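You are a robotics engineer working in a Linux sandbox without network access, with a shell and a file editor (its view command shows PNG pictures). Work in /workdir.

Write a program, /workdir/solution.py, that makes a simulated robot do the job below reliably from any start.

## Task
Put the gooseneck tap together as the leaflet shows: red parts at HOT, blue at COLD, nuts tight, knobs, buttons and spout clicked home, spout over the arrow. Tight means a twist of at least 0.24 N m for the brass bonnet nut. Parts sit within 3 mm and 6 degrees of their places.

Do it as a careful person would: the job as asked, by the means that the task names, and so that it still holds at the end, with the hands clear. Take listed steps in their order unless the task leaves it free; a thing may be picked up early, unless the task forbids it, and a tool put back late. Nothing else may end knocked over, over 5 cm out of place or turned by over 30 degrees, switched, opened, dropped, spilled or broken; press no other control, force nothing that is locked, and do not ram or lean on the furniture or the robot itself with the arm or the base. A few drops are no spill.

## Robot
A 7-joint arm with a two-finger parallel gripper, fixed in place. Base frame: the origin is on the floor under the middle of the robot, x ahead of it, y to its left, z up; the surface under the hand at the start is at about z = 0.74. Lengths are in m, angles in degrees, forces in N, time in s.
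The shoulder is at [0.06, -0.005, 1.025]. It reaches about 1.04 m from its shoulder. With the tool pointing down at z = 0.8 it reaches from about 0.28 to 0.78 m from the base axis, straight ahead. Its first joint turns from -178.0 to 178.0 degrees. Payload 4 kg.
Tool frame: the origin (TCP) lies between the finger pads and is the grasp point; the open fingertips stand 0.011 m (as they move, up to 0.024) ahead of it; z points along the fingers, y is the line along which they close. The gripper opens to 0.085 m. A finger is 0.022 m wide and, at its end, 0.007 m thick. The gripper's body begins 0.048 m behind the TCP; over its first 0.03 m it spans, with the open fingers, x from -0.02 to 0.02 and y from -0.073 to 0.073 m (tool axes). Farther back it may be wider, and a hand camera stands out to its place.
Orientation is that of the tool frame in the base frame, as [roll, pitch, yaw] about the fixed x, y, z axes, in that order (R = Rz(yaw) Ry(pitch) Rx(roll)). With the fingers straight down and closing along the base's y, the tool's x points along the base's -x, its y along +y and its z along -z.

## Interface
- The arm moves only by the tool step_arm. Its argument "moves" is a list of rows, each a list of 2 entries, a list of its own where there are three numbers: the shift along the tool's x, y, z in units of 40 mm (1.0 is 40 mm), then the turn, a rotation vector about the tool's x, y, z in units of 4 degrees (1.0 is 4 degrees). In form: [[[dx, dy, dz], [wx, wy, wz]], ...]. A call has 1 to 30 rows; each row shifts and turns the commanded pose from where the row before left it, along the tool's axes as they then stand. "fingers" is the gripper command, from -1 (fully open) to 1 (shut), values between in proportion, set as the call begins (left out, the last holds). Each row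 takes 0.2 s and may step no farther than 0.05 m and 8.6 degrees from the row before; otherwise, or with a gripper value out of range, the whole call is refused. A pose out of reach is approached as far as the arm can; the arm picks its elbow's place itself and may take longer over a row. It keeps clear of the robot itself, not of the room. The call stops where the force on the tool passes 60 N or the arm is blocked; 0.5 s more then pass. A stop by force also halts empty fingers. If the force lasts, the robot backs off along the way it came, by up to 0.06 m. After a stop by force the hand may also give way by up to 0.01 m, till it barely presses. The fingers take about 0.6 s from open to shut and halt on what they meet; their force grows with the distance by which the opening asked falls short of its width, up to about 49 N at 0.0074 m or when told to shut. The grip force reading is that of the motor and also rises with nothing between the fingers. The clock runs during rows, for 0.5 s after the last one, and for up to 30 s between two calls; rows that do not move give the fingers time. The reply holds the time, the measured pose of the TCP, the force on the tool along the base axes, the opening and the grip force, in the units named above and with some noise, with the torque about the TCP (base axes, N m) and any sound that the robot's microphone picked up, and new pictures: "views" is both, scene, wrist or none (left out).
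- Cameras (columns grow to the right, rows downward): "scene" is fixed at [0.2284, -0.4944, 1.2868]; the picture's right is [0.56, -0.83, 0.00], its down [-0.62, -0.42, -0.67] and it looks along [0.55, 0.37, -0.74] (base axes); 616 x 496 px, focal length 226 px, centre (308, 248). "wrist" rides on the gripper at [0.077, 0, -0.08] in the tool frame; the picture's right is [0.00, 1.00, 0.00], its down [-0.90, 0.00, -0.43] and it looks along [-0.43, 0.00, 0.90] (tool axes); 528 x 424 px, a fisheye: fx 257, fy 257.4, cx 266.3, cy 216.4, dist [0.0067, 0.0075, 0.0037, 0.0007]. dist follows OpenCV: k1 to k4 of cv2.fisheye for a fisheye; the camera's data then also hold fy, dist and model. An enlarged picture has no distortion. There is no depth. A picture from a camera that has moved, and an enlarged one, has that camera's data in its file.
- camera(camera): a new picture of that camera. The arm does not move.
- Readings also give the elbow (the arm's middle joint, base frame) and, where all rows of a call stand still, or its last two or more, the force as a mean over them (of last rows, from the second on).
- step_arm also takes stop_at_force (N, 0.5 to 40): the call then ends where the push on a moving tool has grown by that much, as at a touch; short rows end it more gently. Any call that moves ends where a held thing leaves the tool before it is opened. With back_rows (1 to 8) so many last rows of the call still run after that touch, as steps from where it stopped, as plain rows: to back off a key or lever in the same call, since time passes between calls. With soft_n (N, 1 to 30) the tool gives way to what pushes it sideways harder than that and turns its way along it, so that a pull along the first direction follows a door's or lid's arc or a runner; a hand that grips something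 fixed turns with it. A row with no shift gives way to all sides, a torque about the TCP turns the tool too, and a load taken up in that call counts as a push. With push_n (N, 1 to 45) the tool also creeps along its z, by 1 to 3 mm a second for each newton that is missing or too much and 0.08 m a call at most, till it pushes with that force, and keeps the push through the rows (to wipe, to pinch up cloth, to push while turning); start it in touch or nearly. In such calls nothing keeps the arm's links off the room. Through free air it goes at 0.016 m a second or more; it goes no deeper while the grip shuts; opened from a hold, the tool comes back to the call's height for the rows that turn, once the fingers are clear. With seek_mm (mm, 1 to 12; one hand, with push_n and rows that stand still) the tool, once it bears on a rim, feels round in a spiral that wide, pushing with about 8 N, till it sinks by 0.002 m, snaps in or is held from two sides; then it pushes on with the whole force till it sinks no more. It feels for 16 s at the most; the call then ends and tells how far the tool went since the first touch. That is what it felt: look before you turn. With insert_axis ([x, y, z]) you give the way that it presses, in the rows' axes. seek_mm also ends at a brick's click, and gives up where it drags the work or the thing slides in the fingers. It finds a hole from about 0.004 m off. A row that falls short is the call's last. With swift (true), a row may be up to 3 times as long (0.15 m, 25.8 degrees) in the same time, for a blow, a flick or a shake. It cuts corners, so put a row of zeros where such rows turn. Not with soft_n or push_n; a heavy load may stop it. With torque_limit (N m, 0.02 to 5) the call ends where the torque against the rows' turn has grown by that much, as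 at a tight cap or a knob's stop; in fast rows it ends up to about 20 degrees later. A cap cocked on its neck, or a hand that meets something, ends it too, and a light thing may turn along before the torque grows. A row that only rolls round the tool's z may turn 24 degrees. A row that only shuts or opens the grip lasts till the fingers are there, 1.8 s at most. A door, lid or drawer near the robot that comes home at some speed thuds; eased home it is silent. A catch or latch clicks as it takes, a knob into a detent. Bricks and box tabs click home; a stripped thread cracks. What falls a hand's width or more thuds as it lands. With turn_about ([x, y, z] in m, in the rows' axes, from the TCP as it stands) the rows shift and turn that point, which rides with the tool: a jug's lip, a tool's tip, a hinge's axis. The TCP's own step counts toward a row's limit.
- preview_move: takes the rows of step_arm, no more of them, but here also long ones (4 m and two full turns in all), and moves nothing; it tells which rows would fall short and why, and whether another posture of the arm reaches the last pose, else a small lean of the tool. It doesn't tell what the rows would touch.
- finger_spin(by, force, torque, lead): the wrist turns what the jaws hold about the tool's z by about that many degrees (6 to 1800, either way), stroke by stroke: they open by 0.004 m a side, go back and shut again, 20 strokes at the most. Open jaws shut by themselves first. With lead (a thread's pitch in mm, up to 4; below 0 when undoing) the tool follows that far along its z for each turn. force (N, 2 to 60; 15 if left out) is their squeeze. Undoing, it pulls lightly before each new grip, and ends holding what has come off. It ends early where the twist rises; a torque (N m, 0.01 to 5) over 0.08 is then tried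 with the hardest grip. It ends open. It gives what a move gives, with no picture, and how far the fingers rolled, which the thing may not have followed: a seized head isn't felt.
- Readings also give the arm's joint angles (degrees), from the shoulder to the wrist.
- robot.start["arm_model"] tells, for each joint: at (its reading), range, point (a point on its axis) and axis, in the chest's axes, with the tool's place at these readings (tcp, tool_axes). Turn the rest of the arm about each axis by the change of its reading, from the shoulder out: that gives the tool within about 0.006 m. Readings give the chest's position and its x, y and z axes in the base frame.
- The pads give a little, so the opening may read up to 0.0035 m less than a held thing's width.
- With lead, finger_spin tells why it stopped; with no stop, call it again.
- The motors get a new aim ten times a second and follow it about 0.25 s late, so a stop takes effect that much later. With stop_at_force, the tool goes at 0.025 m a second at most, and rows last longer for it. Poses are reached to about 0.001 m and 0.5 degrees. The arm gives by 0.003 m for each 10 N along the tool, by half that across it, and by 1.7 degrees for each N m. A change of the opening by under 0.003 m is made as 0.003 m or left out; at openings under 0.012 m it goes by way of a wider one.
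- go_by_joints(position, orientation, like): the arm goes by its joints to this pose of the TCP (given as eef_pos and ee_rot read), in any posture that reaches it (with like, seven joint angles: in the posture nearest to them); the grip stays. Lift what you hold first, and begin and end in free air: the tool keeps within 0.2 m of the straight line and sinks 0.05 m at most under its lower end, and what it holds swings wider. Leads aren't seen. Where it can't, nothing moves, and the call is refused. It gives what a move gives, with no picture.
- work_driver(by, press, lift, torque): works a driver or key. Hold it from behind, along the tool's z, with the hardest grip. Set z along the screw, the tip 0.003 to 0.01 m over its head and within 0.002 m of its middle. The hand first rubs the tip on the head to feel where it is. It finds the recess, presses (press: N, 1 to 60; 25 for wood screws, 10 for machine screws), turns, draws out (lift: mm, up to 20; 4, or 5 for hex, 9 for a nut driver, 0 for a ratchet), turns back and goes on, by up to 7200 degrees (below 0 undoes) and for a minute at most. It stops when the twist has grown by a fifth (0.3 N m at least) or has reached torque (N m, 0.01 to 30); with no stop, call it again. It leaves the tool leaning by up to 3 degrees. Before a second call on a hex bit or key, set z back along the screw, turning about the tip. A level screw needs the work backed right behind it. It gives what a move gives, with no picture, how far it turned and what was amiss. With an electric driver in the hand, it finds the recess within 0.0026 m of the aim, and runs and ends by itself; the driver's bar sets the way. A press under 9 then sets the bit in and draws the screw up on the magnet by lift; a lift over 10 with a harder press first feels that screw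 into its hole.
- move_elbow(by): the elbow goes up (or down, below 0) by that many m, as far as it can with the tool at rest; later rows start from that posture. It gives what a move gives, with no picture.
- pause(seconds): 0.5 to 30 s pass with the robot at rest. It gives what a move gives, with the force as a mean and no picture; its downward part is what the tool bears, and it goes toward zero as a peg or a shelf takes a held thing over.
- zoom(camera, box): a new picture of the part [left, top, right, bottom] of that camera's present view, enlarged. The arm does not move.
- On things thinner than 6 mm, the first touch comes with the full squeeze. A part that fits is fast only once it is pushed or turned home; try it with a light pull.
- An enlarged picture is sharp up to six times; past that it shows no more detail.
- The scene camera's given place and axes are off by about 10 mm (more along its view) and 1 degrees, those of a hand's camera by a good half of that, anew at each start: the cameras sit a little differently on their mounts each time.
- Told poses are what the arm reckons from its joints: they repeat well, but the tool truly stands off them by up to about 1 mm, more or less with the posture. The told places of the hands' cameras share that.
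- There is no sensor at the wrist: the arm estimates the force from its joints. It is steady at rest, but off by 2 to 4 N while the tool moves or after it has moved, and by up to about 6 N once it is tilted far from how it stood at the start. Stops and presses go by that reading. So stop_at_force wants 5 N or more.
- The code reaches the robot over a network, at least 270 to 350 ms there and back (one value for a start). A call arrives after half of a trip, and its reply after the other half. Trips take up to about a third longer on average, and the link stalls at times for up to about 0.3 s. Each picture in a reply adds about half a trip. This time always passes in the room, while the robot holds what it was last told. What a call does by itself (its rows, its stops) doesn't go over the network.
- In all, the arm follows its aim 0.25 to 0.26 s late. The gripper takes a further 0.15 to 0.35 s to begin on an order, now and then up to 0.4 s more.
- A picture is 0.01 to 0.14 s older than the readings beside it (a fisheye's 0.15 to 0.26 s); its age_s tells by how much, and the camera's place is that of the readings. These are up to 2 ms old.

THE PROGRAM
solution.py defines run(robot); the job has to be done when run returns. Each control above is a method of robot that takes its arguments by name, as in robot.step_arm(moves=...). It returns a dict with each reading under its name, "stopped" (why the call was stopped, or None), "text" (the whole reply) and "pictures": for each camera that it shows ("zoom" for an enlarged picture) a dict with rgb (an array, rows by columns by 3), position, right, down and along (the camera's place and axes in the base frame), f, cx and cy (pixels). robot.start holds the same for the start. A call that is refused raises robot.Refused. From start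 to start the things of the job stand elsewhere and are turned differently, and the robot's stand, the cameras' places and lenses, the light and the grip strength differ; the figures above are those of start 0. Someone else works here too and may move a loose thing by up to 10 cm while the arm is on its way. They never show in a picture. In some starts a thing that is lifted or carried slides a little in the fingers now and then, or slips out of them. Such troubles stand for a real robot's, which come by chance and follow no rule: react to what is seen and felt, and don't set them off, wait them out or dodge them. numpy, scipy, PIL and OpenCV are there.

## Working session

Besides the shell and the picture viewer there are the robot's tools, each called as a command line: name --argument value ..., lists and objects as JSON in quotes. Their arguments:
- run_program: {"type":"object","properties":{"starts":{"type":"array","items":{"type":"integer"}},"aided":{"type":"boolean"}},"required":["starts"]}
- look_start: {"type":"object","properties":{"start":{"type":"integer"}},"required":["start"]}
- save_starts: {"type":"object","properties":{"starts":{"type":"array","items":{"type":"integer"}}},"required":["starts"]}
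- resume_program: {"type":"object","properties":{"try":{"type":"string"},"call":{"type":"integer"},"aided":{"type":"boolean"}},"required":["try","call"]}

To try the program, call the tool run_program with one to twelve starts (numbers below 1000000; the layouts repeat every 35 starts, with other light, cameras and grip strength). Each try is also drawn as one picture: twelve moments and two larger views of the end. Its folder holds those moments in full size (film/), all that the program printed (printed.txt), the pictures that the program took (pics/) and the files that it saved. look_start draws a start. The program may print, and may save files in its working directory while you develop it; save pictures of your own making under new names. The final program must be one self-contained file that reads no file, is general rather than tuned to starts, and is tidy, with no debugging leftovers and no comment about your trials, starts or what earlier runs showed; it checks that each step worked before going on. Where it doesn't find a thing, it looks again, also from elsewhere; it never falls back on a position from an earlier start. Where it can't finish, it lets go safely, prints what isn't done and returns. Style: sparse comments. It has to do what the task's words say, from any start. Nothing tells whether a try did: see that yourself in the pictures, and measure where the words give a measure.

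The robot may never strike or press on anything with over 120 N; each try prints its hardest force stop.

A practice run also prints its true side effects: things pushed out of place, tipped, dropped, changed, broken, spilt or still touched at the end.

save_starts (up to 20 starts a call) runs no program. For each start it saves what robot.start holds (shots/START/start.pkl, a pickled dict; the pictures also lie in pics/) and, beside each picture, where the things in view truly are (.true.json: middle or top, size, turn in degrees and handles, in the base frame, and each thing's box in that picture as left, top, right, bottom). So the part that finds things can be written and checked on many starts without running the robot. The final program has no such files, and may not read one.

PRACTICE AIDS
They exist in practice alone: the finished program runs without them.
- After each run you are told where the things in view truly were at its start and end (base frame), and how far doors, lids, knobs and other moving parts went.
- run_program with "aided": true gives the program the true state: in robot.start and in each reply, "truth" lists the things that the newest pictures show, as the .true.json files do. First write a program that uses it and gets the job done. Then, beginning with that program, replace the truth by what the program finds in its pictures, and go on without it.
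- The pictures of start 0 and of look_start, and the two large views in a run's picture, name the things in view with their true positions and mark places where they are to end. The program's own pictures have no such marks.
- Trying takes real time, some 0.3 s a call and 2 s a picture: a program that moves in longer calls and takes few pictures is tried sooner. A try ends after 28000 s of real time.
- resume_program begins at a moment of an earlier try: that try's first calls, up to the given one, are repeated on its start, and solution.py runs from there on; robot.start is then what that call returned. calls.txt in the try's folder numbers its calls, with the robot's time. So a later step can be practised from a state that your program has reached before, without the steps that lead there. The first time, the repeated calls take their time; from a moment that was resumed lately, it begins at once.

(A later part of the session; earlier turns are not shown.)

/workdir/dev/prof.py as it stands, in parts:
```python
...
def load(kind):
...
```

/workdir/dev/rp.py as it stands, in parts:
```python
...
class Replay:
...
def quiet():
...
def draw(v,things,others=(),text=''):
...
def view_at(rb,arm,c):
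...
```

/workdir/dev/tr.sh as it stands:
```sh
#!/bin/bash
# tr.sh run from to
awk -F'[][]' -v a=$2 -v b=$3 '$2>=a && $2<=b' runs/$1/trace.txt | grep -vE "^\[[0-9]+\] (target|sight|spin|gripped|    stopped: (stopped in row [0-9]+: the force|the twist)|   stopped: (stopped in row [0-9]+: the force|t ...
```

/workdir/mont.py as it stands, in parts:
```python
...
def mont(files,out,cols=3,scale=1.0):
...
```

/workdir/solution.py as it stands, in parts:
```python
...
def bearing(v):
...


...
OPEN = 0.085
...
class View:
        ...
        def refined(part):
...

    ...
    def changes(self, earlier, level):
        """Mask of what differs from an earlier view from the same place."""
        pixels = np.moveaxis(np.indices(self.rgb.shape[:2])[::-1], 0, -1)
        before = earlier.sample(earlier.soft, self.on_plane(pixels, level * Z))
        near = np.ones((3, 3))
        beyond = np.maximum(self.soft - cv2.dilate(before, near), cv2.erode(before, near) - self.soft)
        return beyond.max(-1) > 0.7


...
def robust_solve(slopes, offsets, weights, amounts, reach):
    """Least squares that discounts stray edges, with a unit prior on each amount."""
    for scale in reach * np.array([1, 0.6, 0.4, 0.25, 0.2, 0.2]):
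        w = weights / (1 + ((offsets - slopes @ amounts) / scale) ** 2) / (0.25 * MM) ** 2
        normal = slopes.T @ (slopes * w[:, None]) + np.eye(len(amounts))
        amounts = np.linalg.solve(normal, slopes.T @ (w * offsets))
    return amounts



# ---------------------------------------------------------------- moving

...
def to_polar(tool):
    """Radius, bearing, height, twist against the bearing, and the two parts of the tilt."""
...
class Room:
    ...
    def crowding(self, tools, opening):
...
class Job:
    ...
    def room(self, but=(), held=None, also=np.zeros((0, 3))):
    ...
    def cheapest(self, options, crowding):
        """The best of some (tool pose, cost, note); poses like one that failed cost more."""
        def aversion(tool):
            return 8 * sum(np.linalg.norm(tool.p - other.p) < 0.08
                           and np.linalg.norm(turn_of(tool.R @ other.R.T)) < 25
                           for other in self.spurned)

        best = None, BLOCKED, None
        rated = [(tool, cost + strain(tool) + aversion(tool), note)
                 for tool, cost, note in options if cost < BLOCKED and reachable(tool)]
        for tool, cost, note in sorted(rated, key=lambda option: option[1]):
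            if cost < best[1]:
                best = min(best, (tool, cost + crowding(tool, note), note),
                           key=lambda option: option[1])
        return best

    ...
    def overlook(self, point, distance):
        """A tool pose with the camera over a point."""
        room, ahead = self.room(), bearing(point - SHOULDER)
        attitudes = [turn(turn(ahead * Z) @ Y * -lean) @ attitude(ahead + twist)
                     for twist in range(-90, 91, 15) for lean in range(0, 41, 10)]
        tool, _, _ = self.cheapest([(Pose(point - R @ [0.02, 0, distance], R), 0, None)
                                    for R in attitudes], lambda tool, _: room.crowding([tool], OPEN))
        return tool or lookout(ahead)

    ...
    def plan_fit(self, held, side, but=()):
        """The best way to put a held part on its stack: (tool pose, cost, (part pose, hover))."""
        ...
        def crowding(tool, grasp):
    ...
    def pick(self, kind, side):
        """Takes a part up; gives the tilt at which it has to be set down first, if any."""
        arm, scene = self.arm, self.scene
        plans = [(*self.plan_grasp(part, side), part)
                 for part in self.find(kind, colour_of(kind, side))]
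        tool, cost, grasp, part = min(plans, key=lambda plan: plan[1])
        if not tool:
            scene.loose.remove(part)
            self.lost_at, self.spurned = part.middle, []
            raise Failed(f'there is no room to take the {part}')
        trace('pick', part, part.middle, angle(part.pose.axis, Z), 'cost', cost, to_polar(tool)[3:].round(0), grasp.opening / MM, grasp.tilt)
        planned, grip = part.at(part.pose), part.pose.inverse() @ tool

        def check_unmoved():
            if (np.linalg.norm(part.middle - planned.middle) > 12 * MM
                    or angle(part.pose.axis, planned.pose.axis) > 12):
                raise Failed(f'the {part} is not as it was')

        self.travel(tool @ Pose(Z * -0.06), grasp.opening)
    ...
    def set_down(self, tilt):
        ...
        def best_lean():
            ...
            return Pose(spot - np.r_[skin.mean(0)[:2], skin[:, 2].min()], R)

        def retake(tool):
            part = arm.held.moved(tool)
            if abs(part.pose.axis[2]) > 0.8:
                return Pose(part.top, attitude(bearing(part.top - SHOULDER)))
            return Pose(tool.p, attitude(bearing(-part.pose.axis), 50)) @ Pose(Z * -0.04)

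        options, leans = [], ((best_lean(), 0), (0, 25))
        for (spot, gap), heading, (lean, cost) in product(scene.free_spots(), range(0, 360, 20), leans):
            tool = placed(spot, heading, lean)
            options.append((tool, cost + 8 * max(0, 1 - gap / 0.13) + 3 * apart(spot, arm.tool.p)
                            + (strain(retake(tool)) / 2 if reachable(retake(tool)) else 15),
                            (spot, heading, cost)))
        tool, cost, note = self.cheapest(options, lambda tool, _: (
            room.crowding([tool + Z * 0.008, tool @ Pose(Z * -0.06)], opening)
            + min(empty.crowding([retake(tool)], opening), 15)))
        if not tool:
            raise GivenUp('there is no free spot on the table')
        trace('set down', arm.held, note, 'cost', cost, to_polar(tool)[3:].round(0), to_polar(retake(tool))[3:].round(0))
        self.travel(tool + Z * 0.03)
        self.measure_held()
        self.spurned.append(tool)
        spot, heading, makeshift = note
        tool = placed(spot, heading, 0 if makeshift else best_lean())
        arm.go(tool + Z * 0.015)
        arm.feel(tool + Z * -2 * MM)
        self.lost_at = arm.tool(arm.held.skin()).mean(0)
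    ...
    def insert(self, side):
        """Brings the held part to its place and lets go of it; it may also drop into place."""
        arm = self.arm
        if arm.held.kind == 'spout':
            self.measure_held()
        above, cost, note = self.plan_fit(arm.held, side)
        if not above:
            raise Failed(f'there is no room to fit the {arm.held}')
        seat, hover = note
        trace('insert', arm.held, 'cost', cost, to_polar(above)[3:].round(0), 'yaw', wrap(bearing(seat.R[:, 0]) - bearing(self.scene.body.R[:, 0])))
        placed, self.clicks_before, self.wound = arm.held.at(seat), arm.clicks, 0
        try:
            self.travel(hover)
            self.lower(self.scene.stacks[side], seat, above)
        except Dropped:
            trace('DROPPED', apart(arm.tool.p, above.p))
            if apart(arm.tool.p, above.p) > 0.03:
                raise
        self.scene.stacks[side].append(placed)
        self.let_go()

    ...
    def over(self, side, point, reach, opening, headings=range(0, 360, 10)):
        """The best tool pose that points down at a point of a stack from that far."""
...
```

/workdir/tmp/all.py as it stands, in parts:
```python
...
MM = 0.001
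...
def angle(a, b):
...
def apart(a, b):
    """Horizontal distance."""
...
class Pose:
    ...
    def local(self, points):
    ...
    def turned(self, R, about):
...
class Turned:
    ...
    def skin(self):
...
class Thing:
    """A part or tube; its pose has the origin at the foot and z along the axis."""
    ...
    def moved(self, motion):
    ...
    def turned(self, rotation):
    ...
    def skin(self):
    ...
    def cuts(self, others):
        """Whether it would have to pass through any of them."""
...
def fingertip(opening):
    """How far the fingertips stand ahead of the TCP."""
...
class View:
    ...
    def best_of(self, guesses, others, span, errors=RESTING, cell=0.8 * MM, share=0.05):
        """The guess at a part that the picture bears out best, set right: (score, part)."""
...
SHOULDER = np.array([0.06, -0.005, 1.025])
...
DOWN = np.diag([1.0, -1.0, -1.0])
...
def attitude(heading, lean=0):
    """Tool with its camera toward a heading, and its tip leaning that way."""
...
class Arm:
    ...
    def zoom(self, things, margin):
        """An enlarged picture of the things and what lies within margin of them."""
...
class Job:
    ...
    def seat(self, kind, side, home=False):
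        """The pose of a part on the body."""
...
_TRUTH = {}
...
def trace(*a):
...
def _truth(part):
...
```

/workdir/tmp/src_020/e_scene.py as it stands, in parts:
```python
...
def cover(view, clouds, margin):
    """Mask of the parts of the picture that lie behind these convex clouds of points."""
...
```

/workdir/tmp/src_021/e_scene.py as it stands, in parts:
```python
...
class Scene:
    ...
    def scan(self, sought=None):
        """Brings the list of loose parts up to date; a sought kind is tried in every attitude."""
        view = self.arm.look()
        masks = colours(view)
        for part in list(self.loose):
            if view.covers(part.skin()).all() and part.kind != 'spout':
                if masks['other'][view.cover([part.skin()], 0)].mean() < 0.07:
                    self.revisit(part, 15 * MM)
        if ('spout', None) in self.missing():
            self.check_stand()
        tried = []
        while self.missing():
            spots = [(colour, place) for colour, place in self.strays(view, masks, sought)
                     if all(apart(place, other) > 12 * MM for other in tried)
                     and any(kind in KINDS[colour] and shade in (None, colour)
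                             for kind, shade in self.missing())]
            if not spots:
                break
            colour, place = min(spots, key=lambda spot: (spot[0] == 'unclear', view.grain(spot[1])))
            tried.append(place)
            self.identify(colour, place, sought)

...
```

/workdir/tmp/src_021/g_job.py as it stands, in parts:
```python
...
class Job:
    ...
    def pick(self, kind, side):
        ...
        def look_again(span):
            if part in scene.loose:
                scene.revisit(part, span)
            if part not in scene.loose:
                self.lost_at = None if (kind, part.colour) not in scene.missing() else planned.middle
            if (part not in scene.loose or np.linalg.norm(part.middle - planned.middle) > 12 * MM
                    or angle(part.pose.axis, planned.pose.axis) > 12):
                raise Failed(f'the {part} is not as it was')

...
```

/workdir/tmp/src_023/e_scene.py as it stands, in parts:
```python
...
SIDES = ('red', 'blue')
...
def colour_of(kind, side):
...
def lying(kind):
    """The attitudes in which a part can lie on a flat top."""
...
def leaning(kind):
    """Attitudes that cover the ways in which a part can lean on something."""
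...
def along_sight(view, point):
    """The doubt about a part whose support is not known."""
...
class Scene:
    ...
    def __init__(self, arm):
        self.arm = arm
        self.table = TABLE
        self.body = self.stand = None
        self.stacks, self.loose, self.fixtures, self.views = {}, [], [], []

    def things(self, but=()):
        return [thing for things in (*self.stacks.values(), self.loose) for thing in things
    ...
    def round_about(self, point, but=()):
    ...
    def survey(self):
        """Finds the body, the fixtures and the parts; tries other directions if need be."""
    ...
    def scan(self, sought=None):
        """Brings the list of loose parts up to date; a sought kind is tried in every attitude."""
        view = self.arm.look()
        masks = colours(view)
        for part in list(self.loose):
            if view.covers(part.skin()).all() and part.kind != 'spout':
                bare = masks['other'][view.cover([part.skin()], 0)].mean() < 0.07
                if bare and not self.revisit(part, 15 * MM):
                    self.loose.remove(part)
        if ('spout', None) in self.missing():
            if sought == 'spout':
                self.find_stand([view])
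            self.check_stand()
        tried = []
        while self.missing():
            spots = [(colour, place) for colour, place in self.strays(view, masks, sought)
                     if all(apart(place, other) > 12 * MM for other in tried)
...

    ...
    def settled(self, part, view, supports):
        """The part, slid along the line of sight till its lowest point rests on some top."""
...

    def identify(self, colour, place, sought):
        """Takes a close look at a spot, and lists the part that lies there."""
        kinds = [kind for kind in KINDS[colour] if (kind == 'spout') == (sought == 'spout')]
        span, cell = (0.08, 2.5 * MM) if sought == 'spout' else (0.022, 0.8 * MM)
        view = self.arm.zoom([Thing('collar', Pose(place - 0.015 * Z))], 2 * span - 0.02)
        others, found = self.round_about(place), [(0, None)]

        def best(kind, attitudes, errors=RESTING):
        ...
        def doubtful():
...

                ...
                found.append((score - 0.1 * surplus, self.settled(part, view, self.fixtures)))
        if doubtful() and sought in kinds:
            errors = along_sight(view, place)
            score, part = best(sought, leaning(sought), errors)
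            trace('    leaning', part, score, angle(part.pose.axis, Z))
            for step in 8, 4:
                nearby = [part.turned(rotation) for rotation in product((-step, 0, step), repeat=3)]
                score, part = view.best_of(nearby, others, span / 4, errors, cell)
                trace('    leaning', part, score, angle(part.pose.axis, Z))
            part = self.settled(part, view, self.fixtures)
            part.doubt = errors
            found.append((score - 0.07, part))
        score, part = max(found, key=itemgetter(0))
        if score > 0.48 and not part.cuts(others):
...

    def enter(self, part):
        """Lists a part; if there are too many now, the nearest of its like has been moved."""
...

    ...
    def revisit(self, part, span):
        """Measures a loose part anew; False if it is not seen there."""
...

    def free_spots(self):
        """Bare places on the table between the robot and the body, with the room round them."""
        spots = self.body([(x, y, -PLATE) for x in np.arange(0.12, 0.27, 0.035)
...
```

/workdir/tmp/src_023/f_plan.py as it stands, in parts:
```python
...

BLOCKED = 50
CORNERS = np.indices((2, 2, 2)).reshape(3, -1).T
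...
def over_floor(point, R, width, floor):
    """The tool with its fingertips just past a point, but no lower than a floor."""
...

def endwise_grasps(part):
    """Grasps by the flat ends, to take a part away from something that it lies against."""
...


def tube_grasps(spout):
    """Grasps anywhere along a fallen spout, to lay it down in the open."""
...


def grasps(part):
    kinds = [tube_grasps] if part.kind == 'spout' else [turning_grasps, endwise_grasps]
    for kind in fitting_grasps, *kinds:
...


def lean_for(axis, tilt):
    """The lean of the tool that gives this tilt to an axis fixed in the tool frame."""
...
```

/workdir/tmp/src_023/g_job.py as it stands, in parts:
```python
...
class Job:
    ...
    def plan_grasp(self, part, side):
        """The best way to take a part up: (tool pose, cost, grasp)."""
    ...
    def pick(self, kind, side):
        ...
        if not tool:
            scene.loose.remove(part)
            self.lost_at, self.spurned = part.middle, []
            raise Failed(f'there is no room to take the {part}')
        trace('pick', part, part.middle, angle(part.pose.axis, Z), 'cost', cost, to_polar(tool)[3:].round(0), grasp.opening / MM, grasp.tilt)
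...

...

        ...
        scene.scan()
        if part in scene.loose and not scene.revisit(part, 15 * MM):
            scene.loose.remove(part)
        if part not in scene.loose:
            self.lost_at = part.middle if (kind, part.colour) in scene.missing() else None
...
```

```bash
cd /workdir; python3 - <<'E'
p='src/e_scene.py'; s=open(p).read()
def rep(a,b):
    global s
    assert s.count(a)==1,a
    s=s.replace(a,b)
rep("""        self.stacks, self.loose, self.fixtures, self.views = {}, [], [], []
""","""        self.stacks, self.loose, self.fixtures, self.views = {}, [], [], []
        self.false_leads = []
""")
rep("""                bare = masks['other'][view.cover([part.skin()], 0)].mean() < 0.07
                if bare and not self.revisit(part, 15 * MM):
                    self.loose.remove(part)
""","""                if masks['other'][view.cover([part.skin()], 0)].mean() < 0.07:
                    self.verify(part)
""")
rep("""        view = self.arm.zoom([Thing('collar', Pose(place - 0.015 * Z))], 2 * span - 0.02)
        others, found""","""        for neighbour in list(self.loose):
            if apart(neighbour.skin(), place).min() < 0.02:
                self.verify(neighbour)
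        view = self.arm.zoom([Thing('collar', Pose(place - 0.015 * Z))], 2 * span - 0.02)
        others, found""")
old=s[s.index("        if doubtful() and sought in kinds:"):s.index("    def enter(self, part):")]
new='''        if doubtful() and sought in kinds:
            guesses = [part for _, part in found[-1:] if sought == 'spout']
            for guess in *guesses, best(sought, leaning(sought), along_sight(view, place))[1]:
                score, part = self.tilted(guess, view, others, span / 4, cell)
                found.append((score - 0.07 * (sought != 'spout'), part))
        score, part = max(found, key=itemgetter(0))
        enough = 0.48 + 0.05 * sum(apart(lead, place) < 0.04 for lead in self.false_leads)
        if score > enough and not part.cuts(others):
            trace('  listed', part, score, part.middle, angle(part.pose.axis, Z), _truth(part))
            self.enter(part)

'''
s=s.replace(old,new)
rep("""    def identify(self, colour, place, sought):
""",'''    def tilted(self, part, view, others, span, cell):
        """A part that leans on something, with its tilt fitted to the picture: (score, part)."""
        errors = along_sight(view, part.middle)
        for step in 8, 4:
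            nearby = [part.turned(rotation) for rotation in product((-step, 0, step), repeat=3)]
            score, part = view.best_of(nearby, others, span, errors, cell)
        trace('    leaning', part, score, angle(part.pose.axis, Z), _truth(part))
        part = self.settled(part, view, self.fixtures)
        part.doubt = errors
        return score, part

    def identify(self, colour, place, sought):
''')
open(p,'w').write(s)
E
cat > dev/v9.py <<'E'
exec(open('dev/rp.py').read())
_t=trace; quiet()
def setup(d,kinds,collar=False):
    global trace
    quiet()
    rb=Replay(d); job=Job(rb)
    try: job.scene.survey()
    except End as e: pass
    arm=job.arm; sc=job.scene
    for side in ('red','blue'):
        sc.stacks[side]+= [Thing(k,job.seat(k,side,True),colour_of(k,side)) for k in kinds]
    if collar: sc.stacks[None].append(Thing('collar',job.seat('collar',None)))
    sc.loose=[]; trace=_t
    return rb,job,arm,sc
def at(c):
    v=view_at(rb,arm,c); _TRUTH['now']=rb.log[c-1][2]['truth']; arm.zoom=lambda *a:v; return v
rb,job,arm,sc=setup('023_start13',('cartridge','nut','knob','button'),True)
ims=[]
for c,later in ((357,(360,363,371)),(376,(379,))):
    v=at(c); sc.loose=[]; t=time.time(); sc.identify('other',np.array([0.644,-0.22,0.755]),'spout'); print('t',time.time()-t)
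    part=sc.loose[0]; ims.append(draw(v,[part],sc.round_about(part.middle,[part])))
    for c2 in later:
        v=at(c2); others=sc.round_about(part.middle,[part]); t=time.time()
        s,p=v.best_of([part],others,15*MM,part.doubt); print(c2,'plain',s,_truth(p))
        s,p=sc.tilted(part,v,others,15*MM,1.2*MM); print(c2,'tilted',s,_truth(p),time.time()-t)
        part.pose=p.pose; part.doubt=p.doubt
        ims.append(draw(v,[part],others))
mont(ims,'tmp/m.png',3,0.9)
E
python3 dev/v9.py 2>&1 | cut -c1-150
```

```text
[0] identify other [ 0.644 -0.22   0.755] lying spout 0.543
[0]     leaning spout 0.639 95.4 | err [-0.  2. -2.] tilt 95/95 yaw 108
[0]     leaning spout 0.639 95.5 | err [-0.  2. -2.] tilt 95/95 yaw 108
[0]   listed spout 0.639 [ 0.6687 -0.1748  0.7561] 95.5 | err [-0.  2. -2.] tilt 95/95 yaw 108
t 29.234654903411865
360 plain 0.7473296523094177 | err [-1.  3. -1.] tilt 94/95 yaw 107
[0]     leaning spout 0.749 93.9 | err [-0.  3. -1.] tilt 94/95 yaw 107
360 tilted 0.7485772371292114 | err [-1.  2.  0.] tilt 94/95 yaw 107 3.5202784538269043
363 plain 0.6915980577468872 | err [-1.  3. -1.] tilt 94/95 yaw 107
[0]     leaning spout 0.701 95.8 | err [ 0. -0.  3.] tilt 96/95 yaw 108
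363 tilted 0.7006614208221436 | err [0. 0. 2.] tilt 96/95 yaw 108 2.644164800643921
371 plain 0.47522807121276855 | err [ 2.  3. -0.] tilt 96/96 yaw 111
[0]     leaning spout 0.434 95.2 | err [13.  6. -6.] tilt 95/96 yaw 113
371 tilted 0.4337407350540161 | err [11.  4. -5.] tilt 95/96 yaw 113 2.6208879947662354
[0] identify other [ 0.644 -0.22   0.755] lying spout 0.572
[0]     leaning spout 0.628 97.2 | err [ 0.  2. -1.] tilt 97/96 yaw 112
[0]     leaning spout 0.628 97.2 | err [ 0.  2. -1.] tilt 97/96 yaw 112
[0]   listed spout 0.628 [ 0.6695 -0.1741  0.7586] 97.2 | err [ 0.  2. -0.] tilt 97/96 yaw 112
t 27.565434455871582
379 plain 0.4446834921836853 | err [1. 2. 3.] tilt 97/96 yaw 114
[0]     leaning spout 0.517 96.6 | err [14.  8. -2.] tilt 97/96 yaw 103
379 tilted 0.5171875357627869 | err [17. 11. -3.] tilt 97/96 yaw 103 2.640937566757202
```

View /workdir/tmp/m.png

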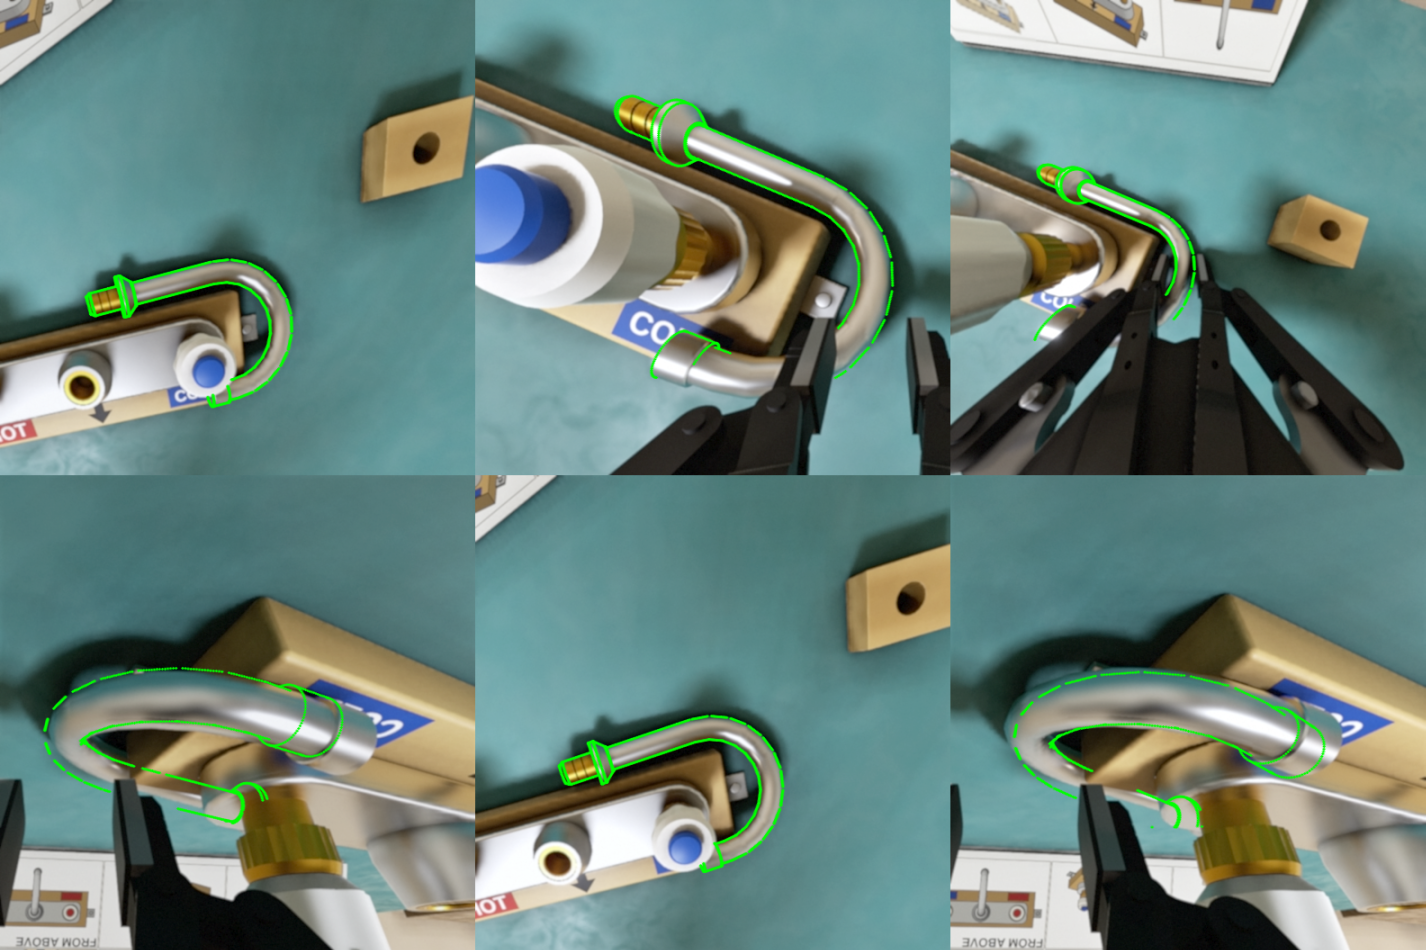

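```bash
cd /workdir; python3 - <<'E'
p='src/e_scene.py'; s=open(p).read()
def rep(a,b):
    global s
    assert s.count(a)==1,a
    s=s.replace(a,b)
rep('''    def free_spots(self):
''','''    def verify(self, part):
        if not self.revisit(part, 15 * MM):
            self.forget(part)

    def forget(self, part):
        self.loose.remove(part)
        self.false_leads.append(part.middle)

    def free_spots(self):
''')
open(p,'w').write(s)
p='src/g_job.py'; s=open(p).read()
rep('''            scene.loose.remove(part)
            self.lost_at, self.spurned = part.middle, []
''','''            scene.forget(part)
            self.lost_at, self.spurned = part.middle, []
''')
rep('''        if part in scene.loose and not scene.revisit(part, 15 * MM):
            scene.loose.remove(part)
''','''        if part in scene.loose:
            scene.verify(part)
''')
open(p,'w').write(s)
E
nproc; cat > dev/mc.py <<'E'
exec(open('dev/rp.py').read())
import multiprocessing as mp
quiet()
ORDER=('cartridge','nut','knob','button','collar')
def one(d):
    rb=Replay(d); job=Job(rb)
    try: job.scene.survey()
    except End: pass
    sc=job.scene; rng=np.random.default_rng(int(d.split('start')[1])); base={k:v[:] for k,v in sc.stacks.items()}; out=[]
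    for kind in ORDER:
        sc.stacks={k:v[:] for k,v in base.items()}
        for side in SIDES: sc.stacks[side]+=[Thing(k,job.seat(k,side,True),colour_of(k,side)) for k in ORDER[:ORDER.index(kind)] if k!='collar']
        for where in ('plate','board','against'):
          for rep in range(2):
            for _ in range(3000):
                R=[np.eye(3),DOWN][rng.integers(2)] if rng.random()<0.45 and kind!='cartridge' else lying(kind)[rng.integers(len(lying(kind)))]
                part=Thing(kind,Pose(R=R),colour_of(kind,'red')); sk=part.skin()
                if where=='plate': xy=(rng.uniform(-.022,.022),rng.uniform(-.125,.125),0)
                elif where=='board': xy=(rng.uniform(.03,.057),rng.uniform(-.14,.14),-.02)
                else: xy=(rng.choice([rng.uniform(.06,.095),rng.uniform(-.075,-.04)]),rng.uniform(-.14,.14),-.05)
                part=part.moved(Pose(sc.body(xy)-np.r_[sk.mean(0)[:2],sk[:,2].min()]))
                sc.loose=[]; L=sc.body.local(part.skin())
                if part.cuts(sc.things()) or cKDTree(np.vstack([t.skin() for t in sc.things()])).query(part.skin())[0].min()<0.003: continue
                if ((abs(L[:,0])<.028)&(abs(L[:,1])<.13)&(L[:,2]<-.001)).any() or ((L[:,0]>-.04)&(L[:,0]<.06)&(L[:,2]<-.021)).any(): continue
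                break
            else: continue
            sc.loose=[part]; t=time.time(); tool,cost,g=job.plan_grasp(part,'red')
            out.append((d,kind,where,round(angle(part.pose.axis,Z)),np.round(np.array(xy)*1000).tolist(),round(float(apart(part.middle,SHOULDER)),3),round(float(cost)),round(time.time()-t,1)))
    return out
ds=sys.argv[1:] or ['023_start19','023_start16','023_start15','023_start13','023_start12','023_start9','023_start11','023_start14']
with mp.Pool(int(os.cpu_count())) as P: res=sum(P.map(one,ds),[])
pickle.dump(res,open('tmp/mc.pkl','wb'))
for where in ('plate','board','against'):
    print(where,[f"{k} {sum(r[6]>=50 for r in res if r[1:3]==(k,where))}/{sum(r[1:3]==(k,where) for r in res)}" for k in ORDER])
print('max time',max(r[7] for r in res))
E
time OMP_NUM_THREADS=1 python3 dev/mc.py
```

```text
2
plate ['cartridge 1/16', 'nut 0/16', 'knob 0/16', 'button 0/16', 'collar 0/16']
board ['cartridge 6/16', 'nut 5/16', 'knob 0/16', 'button 6/16', 'collar 0/16']
against ['cartridge 4/16', 'nut 8/16', 'knob 4/16', 'button 6/16', 'collar 1/16']
max time 9.1
real	3m53.752s
user	7m26.889s
sys	0m1.810s
```

```bash
cd /workdir; python3 - <<'E'
import pickle
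for r in sorted(pickle.load(open('tmp/mc.pkl','rb')),key=lambda r:r[1:4]):
    if r[6]>=50: print(r[0][9:],r[1],r[2],r[3],[int(v) for v in r[4]],r[5])
E
grep -h -B0 "PROBLEM the part slipped" runs/0{1,2}*/trace.txt | wc -l; ls runs | sed 's/_.*//' | uniq -c | tr '\n' ' '
```

```text
19 button against 62 [78, -90, -50] 0.592
14 button against 62 [81, 140, -50] 0.569
19 button against 180 [-69, 35, -50] 0.752
12 button against 180 [-73, 106, -50] 0.692
9 button against 180 [-59, -37, -50] 0.637
14 button against 180 [-74, 8, -50] 0.682
19 button board 62 [51, -90, -20] 0.619
13 button board 62 [40, 126, -20] 0.555
12 button board 62 [39, 80, -20] 0.581
14 button board 62 [45, -17, -20] 0.56
16 button board 90 [42, -87, -20] 0.513
14 button board 90 [48, 86, -20] 0.581
19 cartridge against 81 [-72, 60, -50] 0.757
11 cartridge against 81 [-74, 97, -50] 0.637
15 cartridge against 105 [87, 77, -50] 0.48
9 cartridge against 105 [-72, 121, -50] 0.621
19 cartridge board 81 [57, 59, -20] 0.639
16 cartridge board 81 [52, -98, -20] 0.504
15 cartridge board 105 [56, 74, -20] 0.509
12 cartridge board 105 [54, -122, -20] 0.505
9 cartridge board 105 [51, -85, -20] 0.556
14 cartridge board 105 [55, 71, -20] 0.572
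15 cartridge plate 81 [20, -42, 0] 0.531
9 collar against 89 [88, 109, -50] 0.466
15 knob against 88 [-67, -20, -50] 0.619
14 knob against 88 [87, 63, -50] 0.536
19 knob against 180 [-64, 97, -50] 0.762
19 knob against 180 [-72, 125, -50] 0.777
15 nut against 90 [-58, -61, -50] 0.608
13 nut against 90 [86, 52, -50] 0.486
13 nut against 90 [73, -89, -50] 0.478
9 nut against 90 [-63, 47, -50] 0.621
11 nut against 90 [-62, -94, -50] 0.615
14 nut against 90 [72, 37, -50] 0.543
12 nut against 180 [-59, 52, -50] 0.658
11 nut against 180 [-59, 80, -50] 0.622
16 nut board 90 [47, 1, -20] 0.525
15 nut board 90 [52, 24, -20] 0.503
12 nut board 90 [50, 126, -20] 0.594
14 nut board 90 [45, -10, -20] 0.56
14 nut board 90 [49, 85, -20] 0.579
133
      1 001       1 003       1 004       1 005       1 006       1 007       1 008       1 009       1 010       1 011       1 012       1 013       1 014       1 015       1 016       4 017      12 018       3 019       8 020       4 021       4 022       8 023 
```

```bash
cd /workdir; python3 - <<'E'
p='src/f_plan.py'; s=open(p).read()
def rep(a,b):
    global s
    assert s.count(a)==1,a
    s=s.replace(a,b)
old=s[s.index("def endwise_grasps(part):"):s.index("def tube_grasps(spout):")]
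new='''def pinches(part):
    """Grasps across the whole of a part, to take it away from something that it lies against."""
    skin = part.skin()
    floor = skin[:, 2].min() + 2 * MM
    for heading, lean in product(range(0, 360, 12), range(-30, 31, 15)):
        R = attitude(heading, lean)
        across = (skin - part.middle) @ R[:, 1]
        width, tilt = np.ptp(across), lean_for(R.T @ part.pose.axis, lean)
        for shift in (0, -4, 4, -8, 8):
            point = part.middle + R @ [shift * MM, across.min() + width / 2, 0]
            tool = over_floor(point, R, width, floor)
            x, y, z = tool.local(skin).T
            padded = y[(abs(x) < 10 * MM) & (z < fingertip(width) - MM)]
            if len(padded) and np.ptp(padded) > width - MM:
                yield tool, 32 + abs(shift) / 2, width, tilt


'''
s=s.replace(old,new)
rep("[turning_grasps, endwise_grasps]","[turning_grasps, pinches]")
rep("BLOCKED = 50","BLOCKED = 70")
open(p,'w').write(s)
E
sed -i 's/r\[6\]>=50/r[6]>=BLOCKED/' dev/mc.py; time OMP_NUM_THREADS=1 python3 dev/mc.py; python3 - <<'E'
import pickle
for r in sorted(pickle.load(open('/workdir/tmp/mc.pkl','rb')),key=lambda r:r[1:4]):
    if r[6]>=70: print(r[0][9:],r[1],r[2],r[3],[int(v) for v in r[4]],r[5])
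E
```

```text
plate ['cartridge 0/16', 'nut 0/16', 'knob 0/16', 'button 0/16', 'collar 0/16']
board ['cartridge 0/16', 'nut 0/16', 'knob 0/16', 'button 0/16', 'collar 0/16']
against ['cartridge 1/16', 'nut 1/16', 'knob 1/16', 'button 0/16', 'collar 1/16']
max time 12.7
19 cartridge against 81 [-72, 60, -50] 0.757
16 collar against 104 [89, 96, -50] 0.522
19 knob against 180 [-64, 97, -50] 0.762
11 nut against 180 [-59, 80, -50] 0.622
real	6m8.730s
user	11m55.925s
sys	0m1.735s
```

```bash
cd /workdir; dev/tr.sh 023_start13 122 142 135 | grep -v "identify\|leaning"; echo; dev/tr.sh 023_start13 215 240 135| grep -v "identify"; echo; grep -n "PROBLEM\|INJECT" runs/023_start9/trace.txt | cut -c1-90 | tail -9
```

```text
[122] pick nut [0.626 0.277 0.748] 0 cost 0.057 [-27. 0. 0.] 56.0 None
[125] revisit nut 0.917 [-2.472 0.409 0.128] | err [-1. 1. 1.] tilt 0/0
[128] flipped? 0.149
[128] revisit nut 0.182 [ 8.733 6.675 -0.139] | err [52. 88. 1.] tilt 0/0
[131] PROBLEM the fingers did not close on the nut
[131] pick nut [0.624 0.277 0.748] 0 cost 0.232 [-57. 0. 0.] 56.0 None
[134] flipped? 0.035
[134] revisit nut 0.044 [-16.884 7.190 0.195] | err [26. 88. 1.] tilt 0/0
[135] listed nut 0.89 [0.579 0.197 0.748] 0 | err [-1. 1. 1.] tilt 0/0
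[135] PROBLEM the nut is no longer there
[135] pick nut [0.579 0.197 0.748] 0 cost 0.0085 [-1. 0. 0.] 56.0 None
[138] revisit nut 0.935 [ 0.312 -0.659 0.151] | err [-1. 0. 1.] tilt 0/0
[141] revisit nut 0.879 [ 0.049 -0.107 0.181] | err [-1. 0. 1.] tilt 0/0

[215] INJECT drop red button way [0.497 0.108 0.855]
[216] PROBLEM the part slipped out of the fingers
[219] listed red button 0.899 [0.524 0.015 0.747] 0 | err [1. 1. 1.] tilt 0/180
[219] pick red button [0.524 0.015 0.747] 0 cost 4.4 [ -2. 0. -10.] 44.0 None
[222] flipped? 0.917
[222] revisit red button 0.917 [-0.885 -0.408 0.755] | err [-0. 1. 1.] tilt 180/180
[222] PROBLEM the red button is not as it was
[222] pick red button [0.523 0.014 0.748] 180.0 cost 32.6 [-33. 0. -60.] 44.0 -90
[225] flipped? 0.889
[225] revisit red button 0.889 [-2.465 1.427 -0.113] | err [-3. 2. 1.] tilt 0/180
[225] PROBLEM the red button is not as it was
[225] unwinding [74.4 65.6 37.2 141.5 -50.4 -35.8 -42.9]
[228] pick red button [0.521 0.016 0.748] 1.4e-14 cost 3.2 [17. 0. -0.] 44.0 None
[231] flipped? 0.923
[231] revisit red button 0.923 [ 2.418 -1.776 0.365] | err [-0. 0. 2.] tilt 180/180
[231] PROBLEM the red button is not as it was
[231] pick red button [0.523 0.014 0.748] 180.0 cost 32.4 [-33. 0. -60.] 44.0 -90
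[234] flipped? 0.893
[234] revisit red button 0.876 [-0.470 0.505 0.124] | err [-1. 1. 2.] tilt 180/180
[237] flipped? 0.834
[237] revisit red button 0.852 [0.120 0.234 0.069 ] | err [-1. 1. 2.] tilt 180/180
[240] set down red button [[0.420 0.021 0.740] 60 0] cost 5.7 [54. 0. 30.] [ 58. 0. -50.]

122:[181] PROBLEM the part slipped out of the fingers
168:[269] INJECT drop collar hover [0.6021 0.1062 0.8546]
169:[270] PROBLEM the part slipped out of the fingers
187:[278] PROBLEM the collar is no longer there
207:[289] PROBLEM the collar is not as it was
209:[292] PROBLEM there is no room to take the collar
236:[302] PROBLEM the collar is no longer there
276:[340] INJECT drop spout way [ 0.7054 -0.0667  0.9835]
278:[341] PROBLEM the part slipped out of the fingers
```

```bash
cd /workdir; cat build.py; python3 build.py final; awk 'length>100 {print FILENAME": "FNR": "length": "$0}' solution.py; cat > dev/lint.py <<'E'
import ast,sys,collections
t=ast.parse(open('solution.py').read())
names=collections.Counter()
for n in ast.walk(t):
    if isinstance(n,ast.Name) and isinstance(n.ctx,ast.Load): names[n.id]+=1
    if isinstance(n,ast.Attribute) and isinstance(n.ctx,ast.Load): names[n.attr]+=1
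for n in ast.walk(t):
    if isinstance(n,(ast.FunctionDef,ast.ClassDef)):
        if not names[n.name] and not n.name.startswith('__'): print('unused def',n.name)
    if isinstance(n,ast.FunctionDef):
        st={m.id for m in ast.walk(n) if isinstance(m,ast.Name) and isinstance(m.ctx,ast.Store)}|{a.arg for a in n.args.args}
        ld={m.id for m in ast.walk(n) if isinstance(m,ast.Name) and isinstance(m.ctx,ast.Load)}
        u=st-ld-{'_'}
        if u: print('unused in',n.name,u)
    if isinstance(n,ast.Attribute) and isinstance(n.ctx,ast.Store) and not names[n.attr]: print('unused attr',n.attr)
for n in t.body:
    if isinstance(n,ast.Assign):
        for m in ast.walk(n.targets[0]):
            if isinstance(m,ast.Name) and not names[m.id]: print('unused global',m.id)
    if isinstance(n,(ast.Import,ast.ImportFrom)):
        for a in n.names:
            if not names[a.asname or a.name]: print('unused import',a.name)
E
python3 dev/lint.py
```

```text
import sys,glob,re
src=''.join(open(f).read() for f in sorted(glob.glob('src/[a-z]_*.py')))
if 'final' in sys.argv:
    src=''.join(l for l in src.splitlines(True) if not l.lstrip().startswith('trace('))
else:
    for f in sys.argv[1:]: src+='\n\n'+open(f).read()
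    src+=open('dev/hook.py').read()
compile(src,'solution.py','exec')
open('solution.py','w').write(src); print(len(src.splitlines()),'lines')
1736 lines
solution.py: 417: 101:         best = max((refined(guesses[i].moved(Pose(rough[i][1]))) for i in likely), key=itemgetter(0))
solution.py: 434: 102:         beyond = np.maximum(self.soft - cv2.dilate(before, near), cv2.erode(before, near) - self.soft)
solution.py: 1233: 103:             tool = over_floor(point, attitude(bearing(at.axis) + side, lean), width, point[2] - 7 * MM)
solution.py: 1330: 101:                                     for R in attitudes], lambda tool, _: room.crowding([tool], OPEN))
solution.py: 1499: 104:         for (spot, gap), heading, (lean, cost) in product(scene.free_spots(), range(0, 360, 20), leans):
solution.py: 1646: 101:             tool = self.over(None, spout.pose(Z * 0.132), 0, opening, [bearing(-spout.pose.R[:, 0])])
unused def run
unused in pick {'cost'}
unused in insert {'cost'}
```

```bash
cd /workdir; cat > dev/ed.py <<'E'
class Ed:
    def __init__(s,name):
        import glob
        s.p=glob.glob(f'/workdir/src/{name}_*.py')[0]; s.s=open(s.p).read()
    def __call__(s,a,b):
        assert s.s.count(a)==1,(s.s.count(a),a)
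        s.s=s.s.replace(a,b); open(s.p,'w').write(s.s); return s
    def between(s,a,b,new):
        i=s.s.index(a); j=s.s.index(b,i); s.s=s.s[:i]+new+s.s[j:]; open(s.p,'w').write(s.s); return s
E
python3 - <<'E'
exec(open('/workdir/dev/ed.py').read())
b=Ed('b')
b("""        best = max((refined(guesses[i].moved(Pose(rough[i][1]))) for i in likely), key=itemgetter(0))
""","""        tried = [refined(guesses[i].moved(Pose(rough[i][1]))) for i in likely]
        best = max(tried, key=itemgetter(0))
""")
b("""        near = np.ones((3, 3))
        beyond = np.maximum(self.soft - cv2.dilate(before, near), cv2.erode(before, near) - self.soft)
        return beyond.max(-1) > 0.7
""","""        low, high = cv2.erode(before, np.ones((3, 3))), cv2.dilate(before, np.ones((3, 3)))
        return np.maximum(self.soft - high, low - self.soft).max(-1) > 0.7
""")
b("    return amounts\n\n\n\n","    return amounts\n\n\n") if b.s.endswith("    return amounts\n\n\n\n") else print(repr(b.s[-30:]))
f=Ed('f')
f("""            tool = over_floor(point, attitude(bearing(at.axis) + side, lean), width, point[2] - 7 * MM)
""","""            R = attitude(bearing(at.axis) + side, lean)
            tool = over_floor(point, R, width, point[2] - 7 * MM)
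""")
g=Ed('g')
g("""        tool, _, _ = self.cheapest([(Pose(point - R @ [0.02, 0, distance], R), 0, None)
                                    for R in attitudes], lambda tool, _: room.crowding([tool], OPEN))
""","""        options = [(Pose(point - R @ [0.02, 0, distance], R), 0, None) for R in attitudes]
        tool, _, _ = self.cheapest(options, lambda tool, _: room.crowding([tool], OPEN))
""")
g("""        options, leans = [], ((best_lean(), 0), (0, 25))
        for (spot, gap), heading, (lean, cost) in product(scene.free_spots(), range(0, 360, 20), leans):
""","""        options, spots, leans = [], scene.free_spots(), ((best_lean(), 0), (0, 25))
        for (spot, gap), heading, (lean, cost) in product(spots, range(0, 360, 20), leans):
""")
g("""            tool = self.over(None, spout.pose(Z * 0.132), 0, opening, [bearing(-spout.pose.R[:, 0])])
""","""            heading = bearing(-spout.pose.R[:, 0])
            tool = self.over(None, spout.pose(Z * 0.132), 0, opening, [heading])
""")
g("tool, cost, grasp, part = min(plans, key=lambda plan: plan[1])","tool, _, grasp, part = min(plans, key=itemgetter(1))")
g("angle(part.pose.axis, Z), 'cost', cost, to_polar(tool)[3:].round(0), grasp.opening","angle(part.pose.axis, Z), 'cost', _, to_polar(tool)[3:].round(0), grasp.opening")
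g("above, cost, note = self.plan_fit(arm.held, side)","above, _, note = self.plan_fit(arm.held, side)")
g("trace('insert', arm.held, 'cost', cost,","trace('insert', arm.held, 'cost', _,")
g("""        for tool, cost, note in sorted(rated, key=lambda option: option[1]):
            if cost < best[1]:
                best = min(best, (tool, cost + crowding(tool, note), note),
                           key=lambda option: option[1])
""","""        for tool, cost, note in sorted(rated, key=itemgetter(1)):
            if cost < best[1]:
                best = min(best, (tool, cost + crowding(tool, note), note), key=itemgetter(1))
""")
g("tool, cost, note = self.cheapest(options, lambda tool, _: (","tool, _, note = self.cheapest(options, lambda tool, _: (")
g("trace('set down', arm.held, note, 'cost', cost,","trace('set down', arm.held, note, 'cost', _,")
E
python3 build.py final; awk 'length>100 {print FNR": "length}' solution.py; python3 dev/lint.py; grep -n -B3 "^# -----" solution.py | grep -v "^--" | awk -F'[-:]' '{printf "%s%s", (length($0)>6? "T":"_"), (NR%4==0? " ":"")}'; echo; python3 build.py
```

```text
'offsets))\n    return amounts\n\n'
1737 lines
unused def run
T__T T__T T__T T__T ___T TT_T ___T T__T T__T T__T 
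1821 lines
```

```bash
cd /workdir; python3 - <<'E'
s=open('build.py').read()
s=s.replace("if 'final' in sys.argv:","src=re.sub(r'\\n+(# -{20,} .*)\\n+',r'\\n\\n\\n\\1\\n\\n',src)\nif 'final' in sys.argv:")
open('build.py','w').write(s)
E
python3 build.py
```

```text
1820 lines
```

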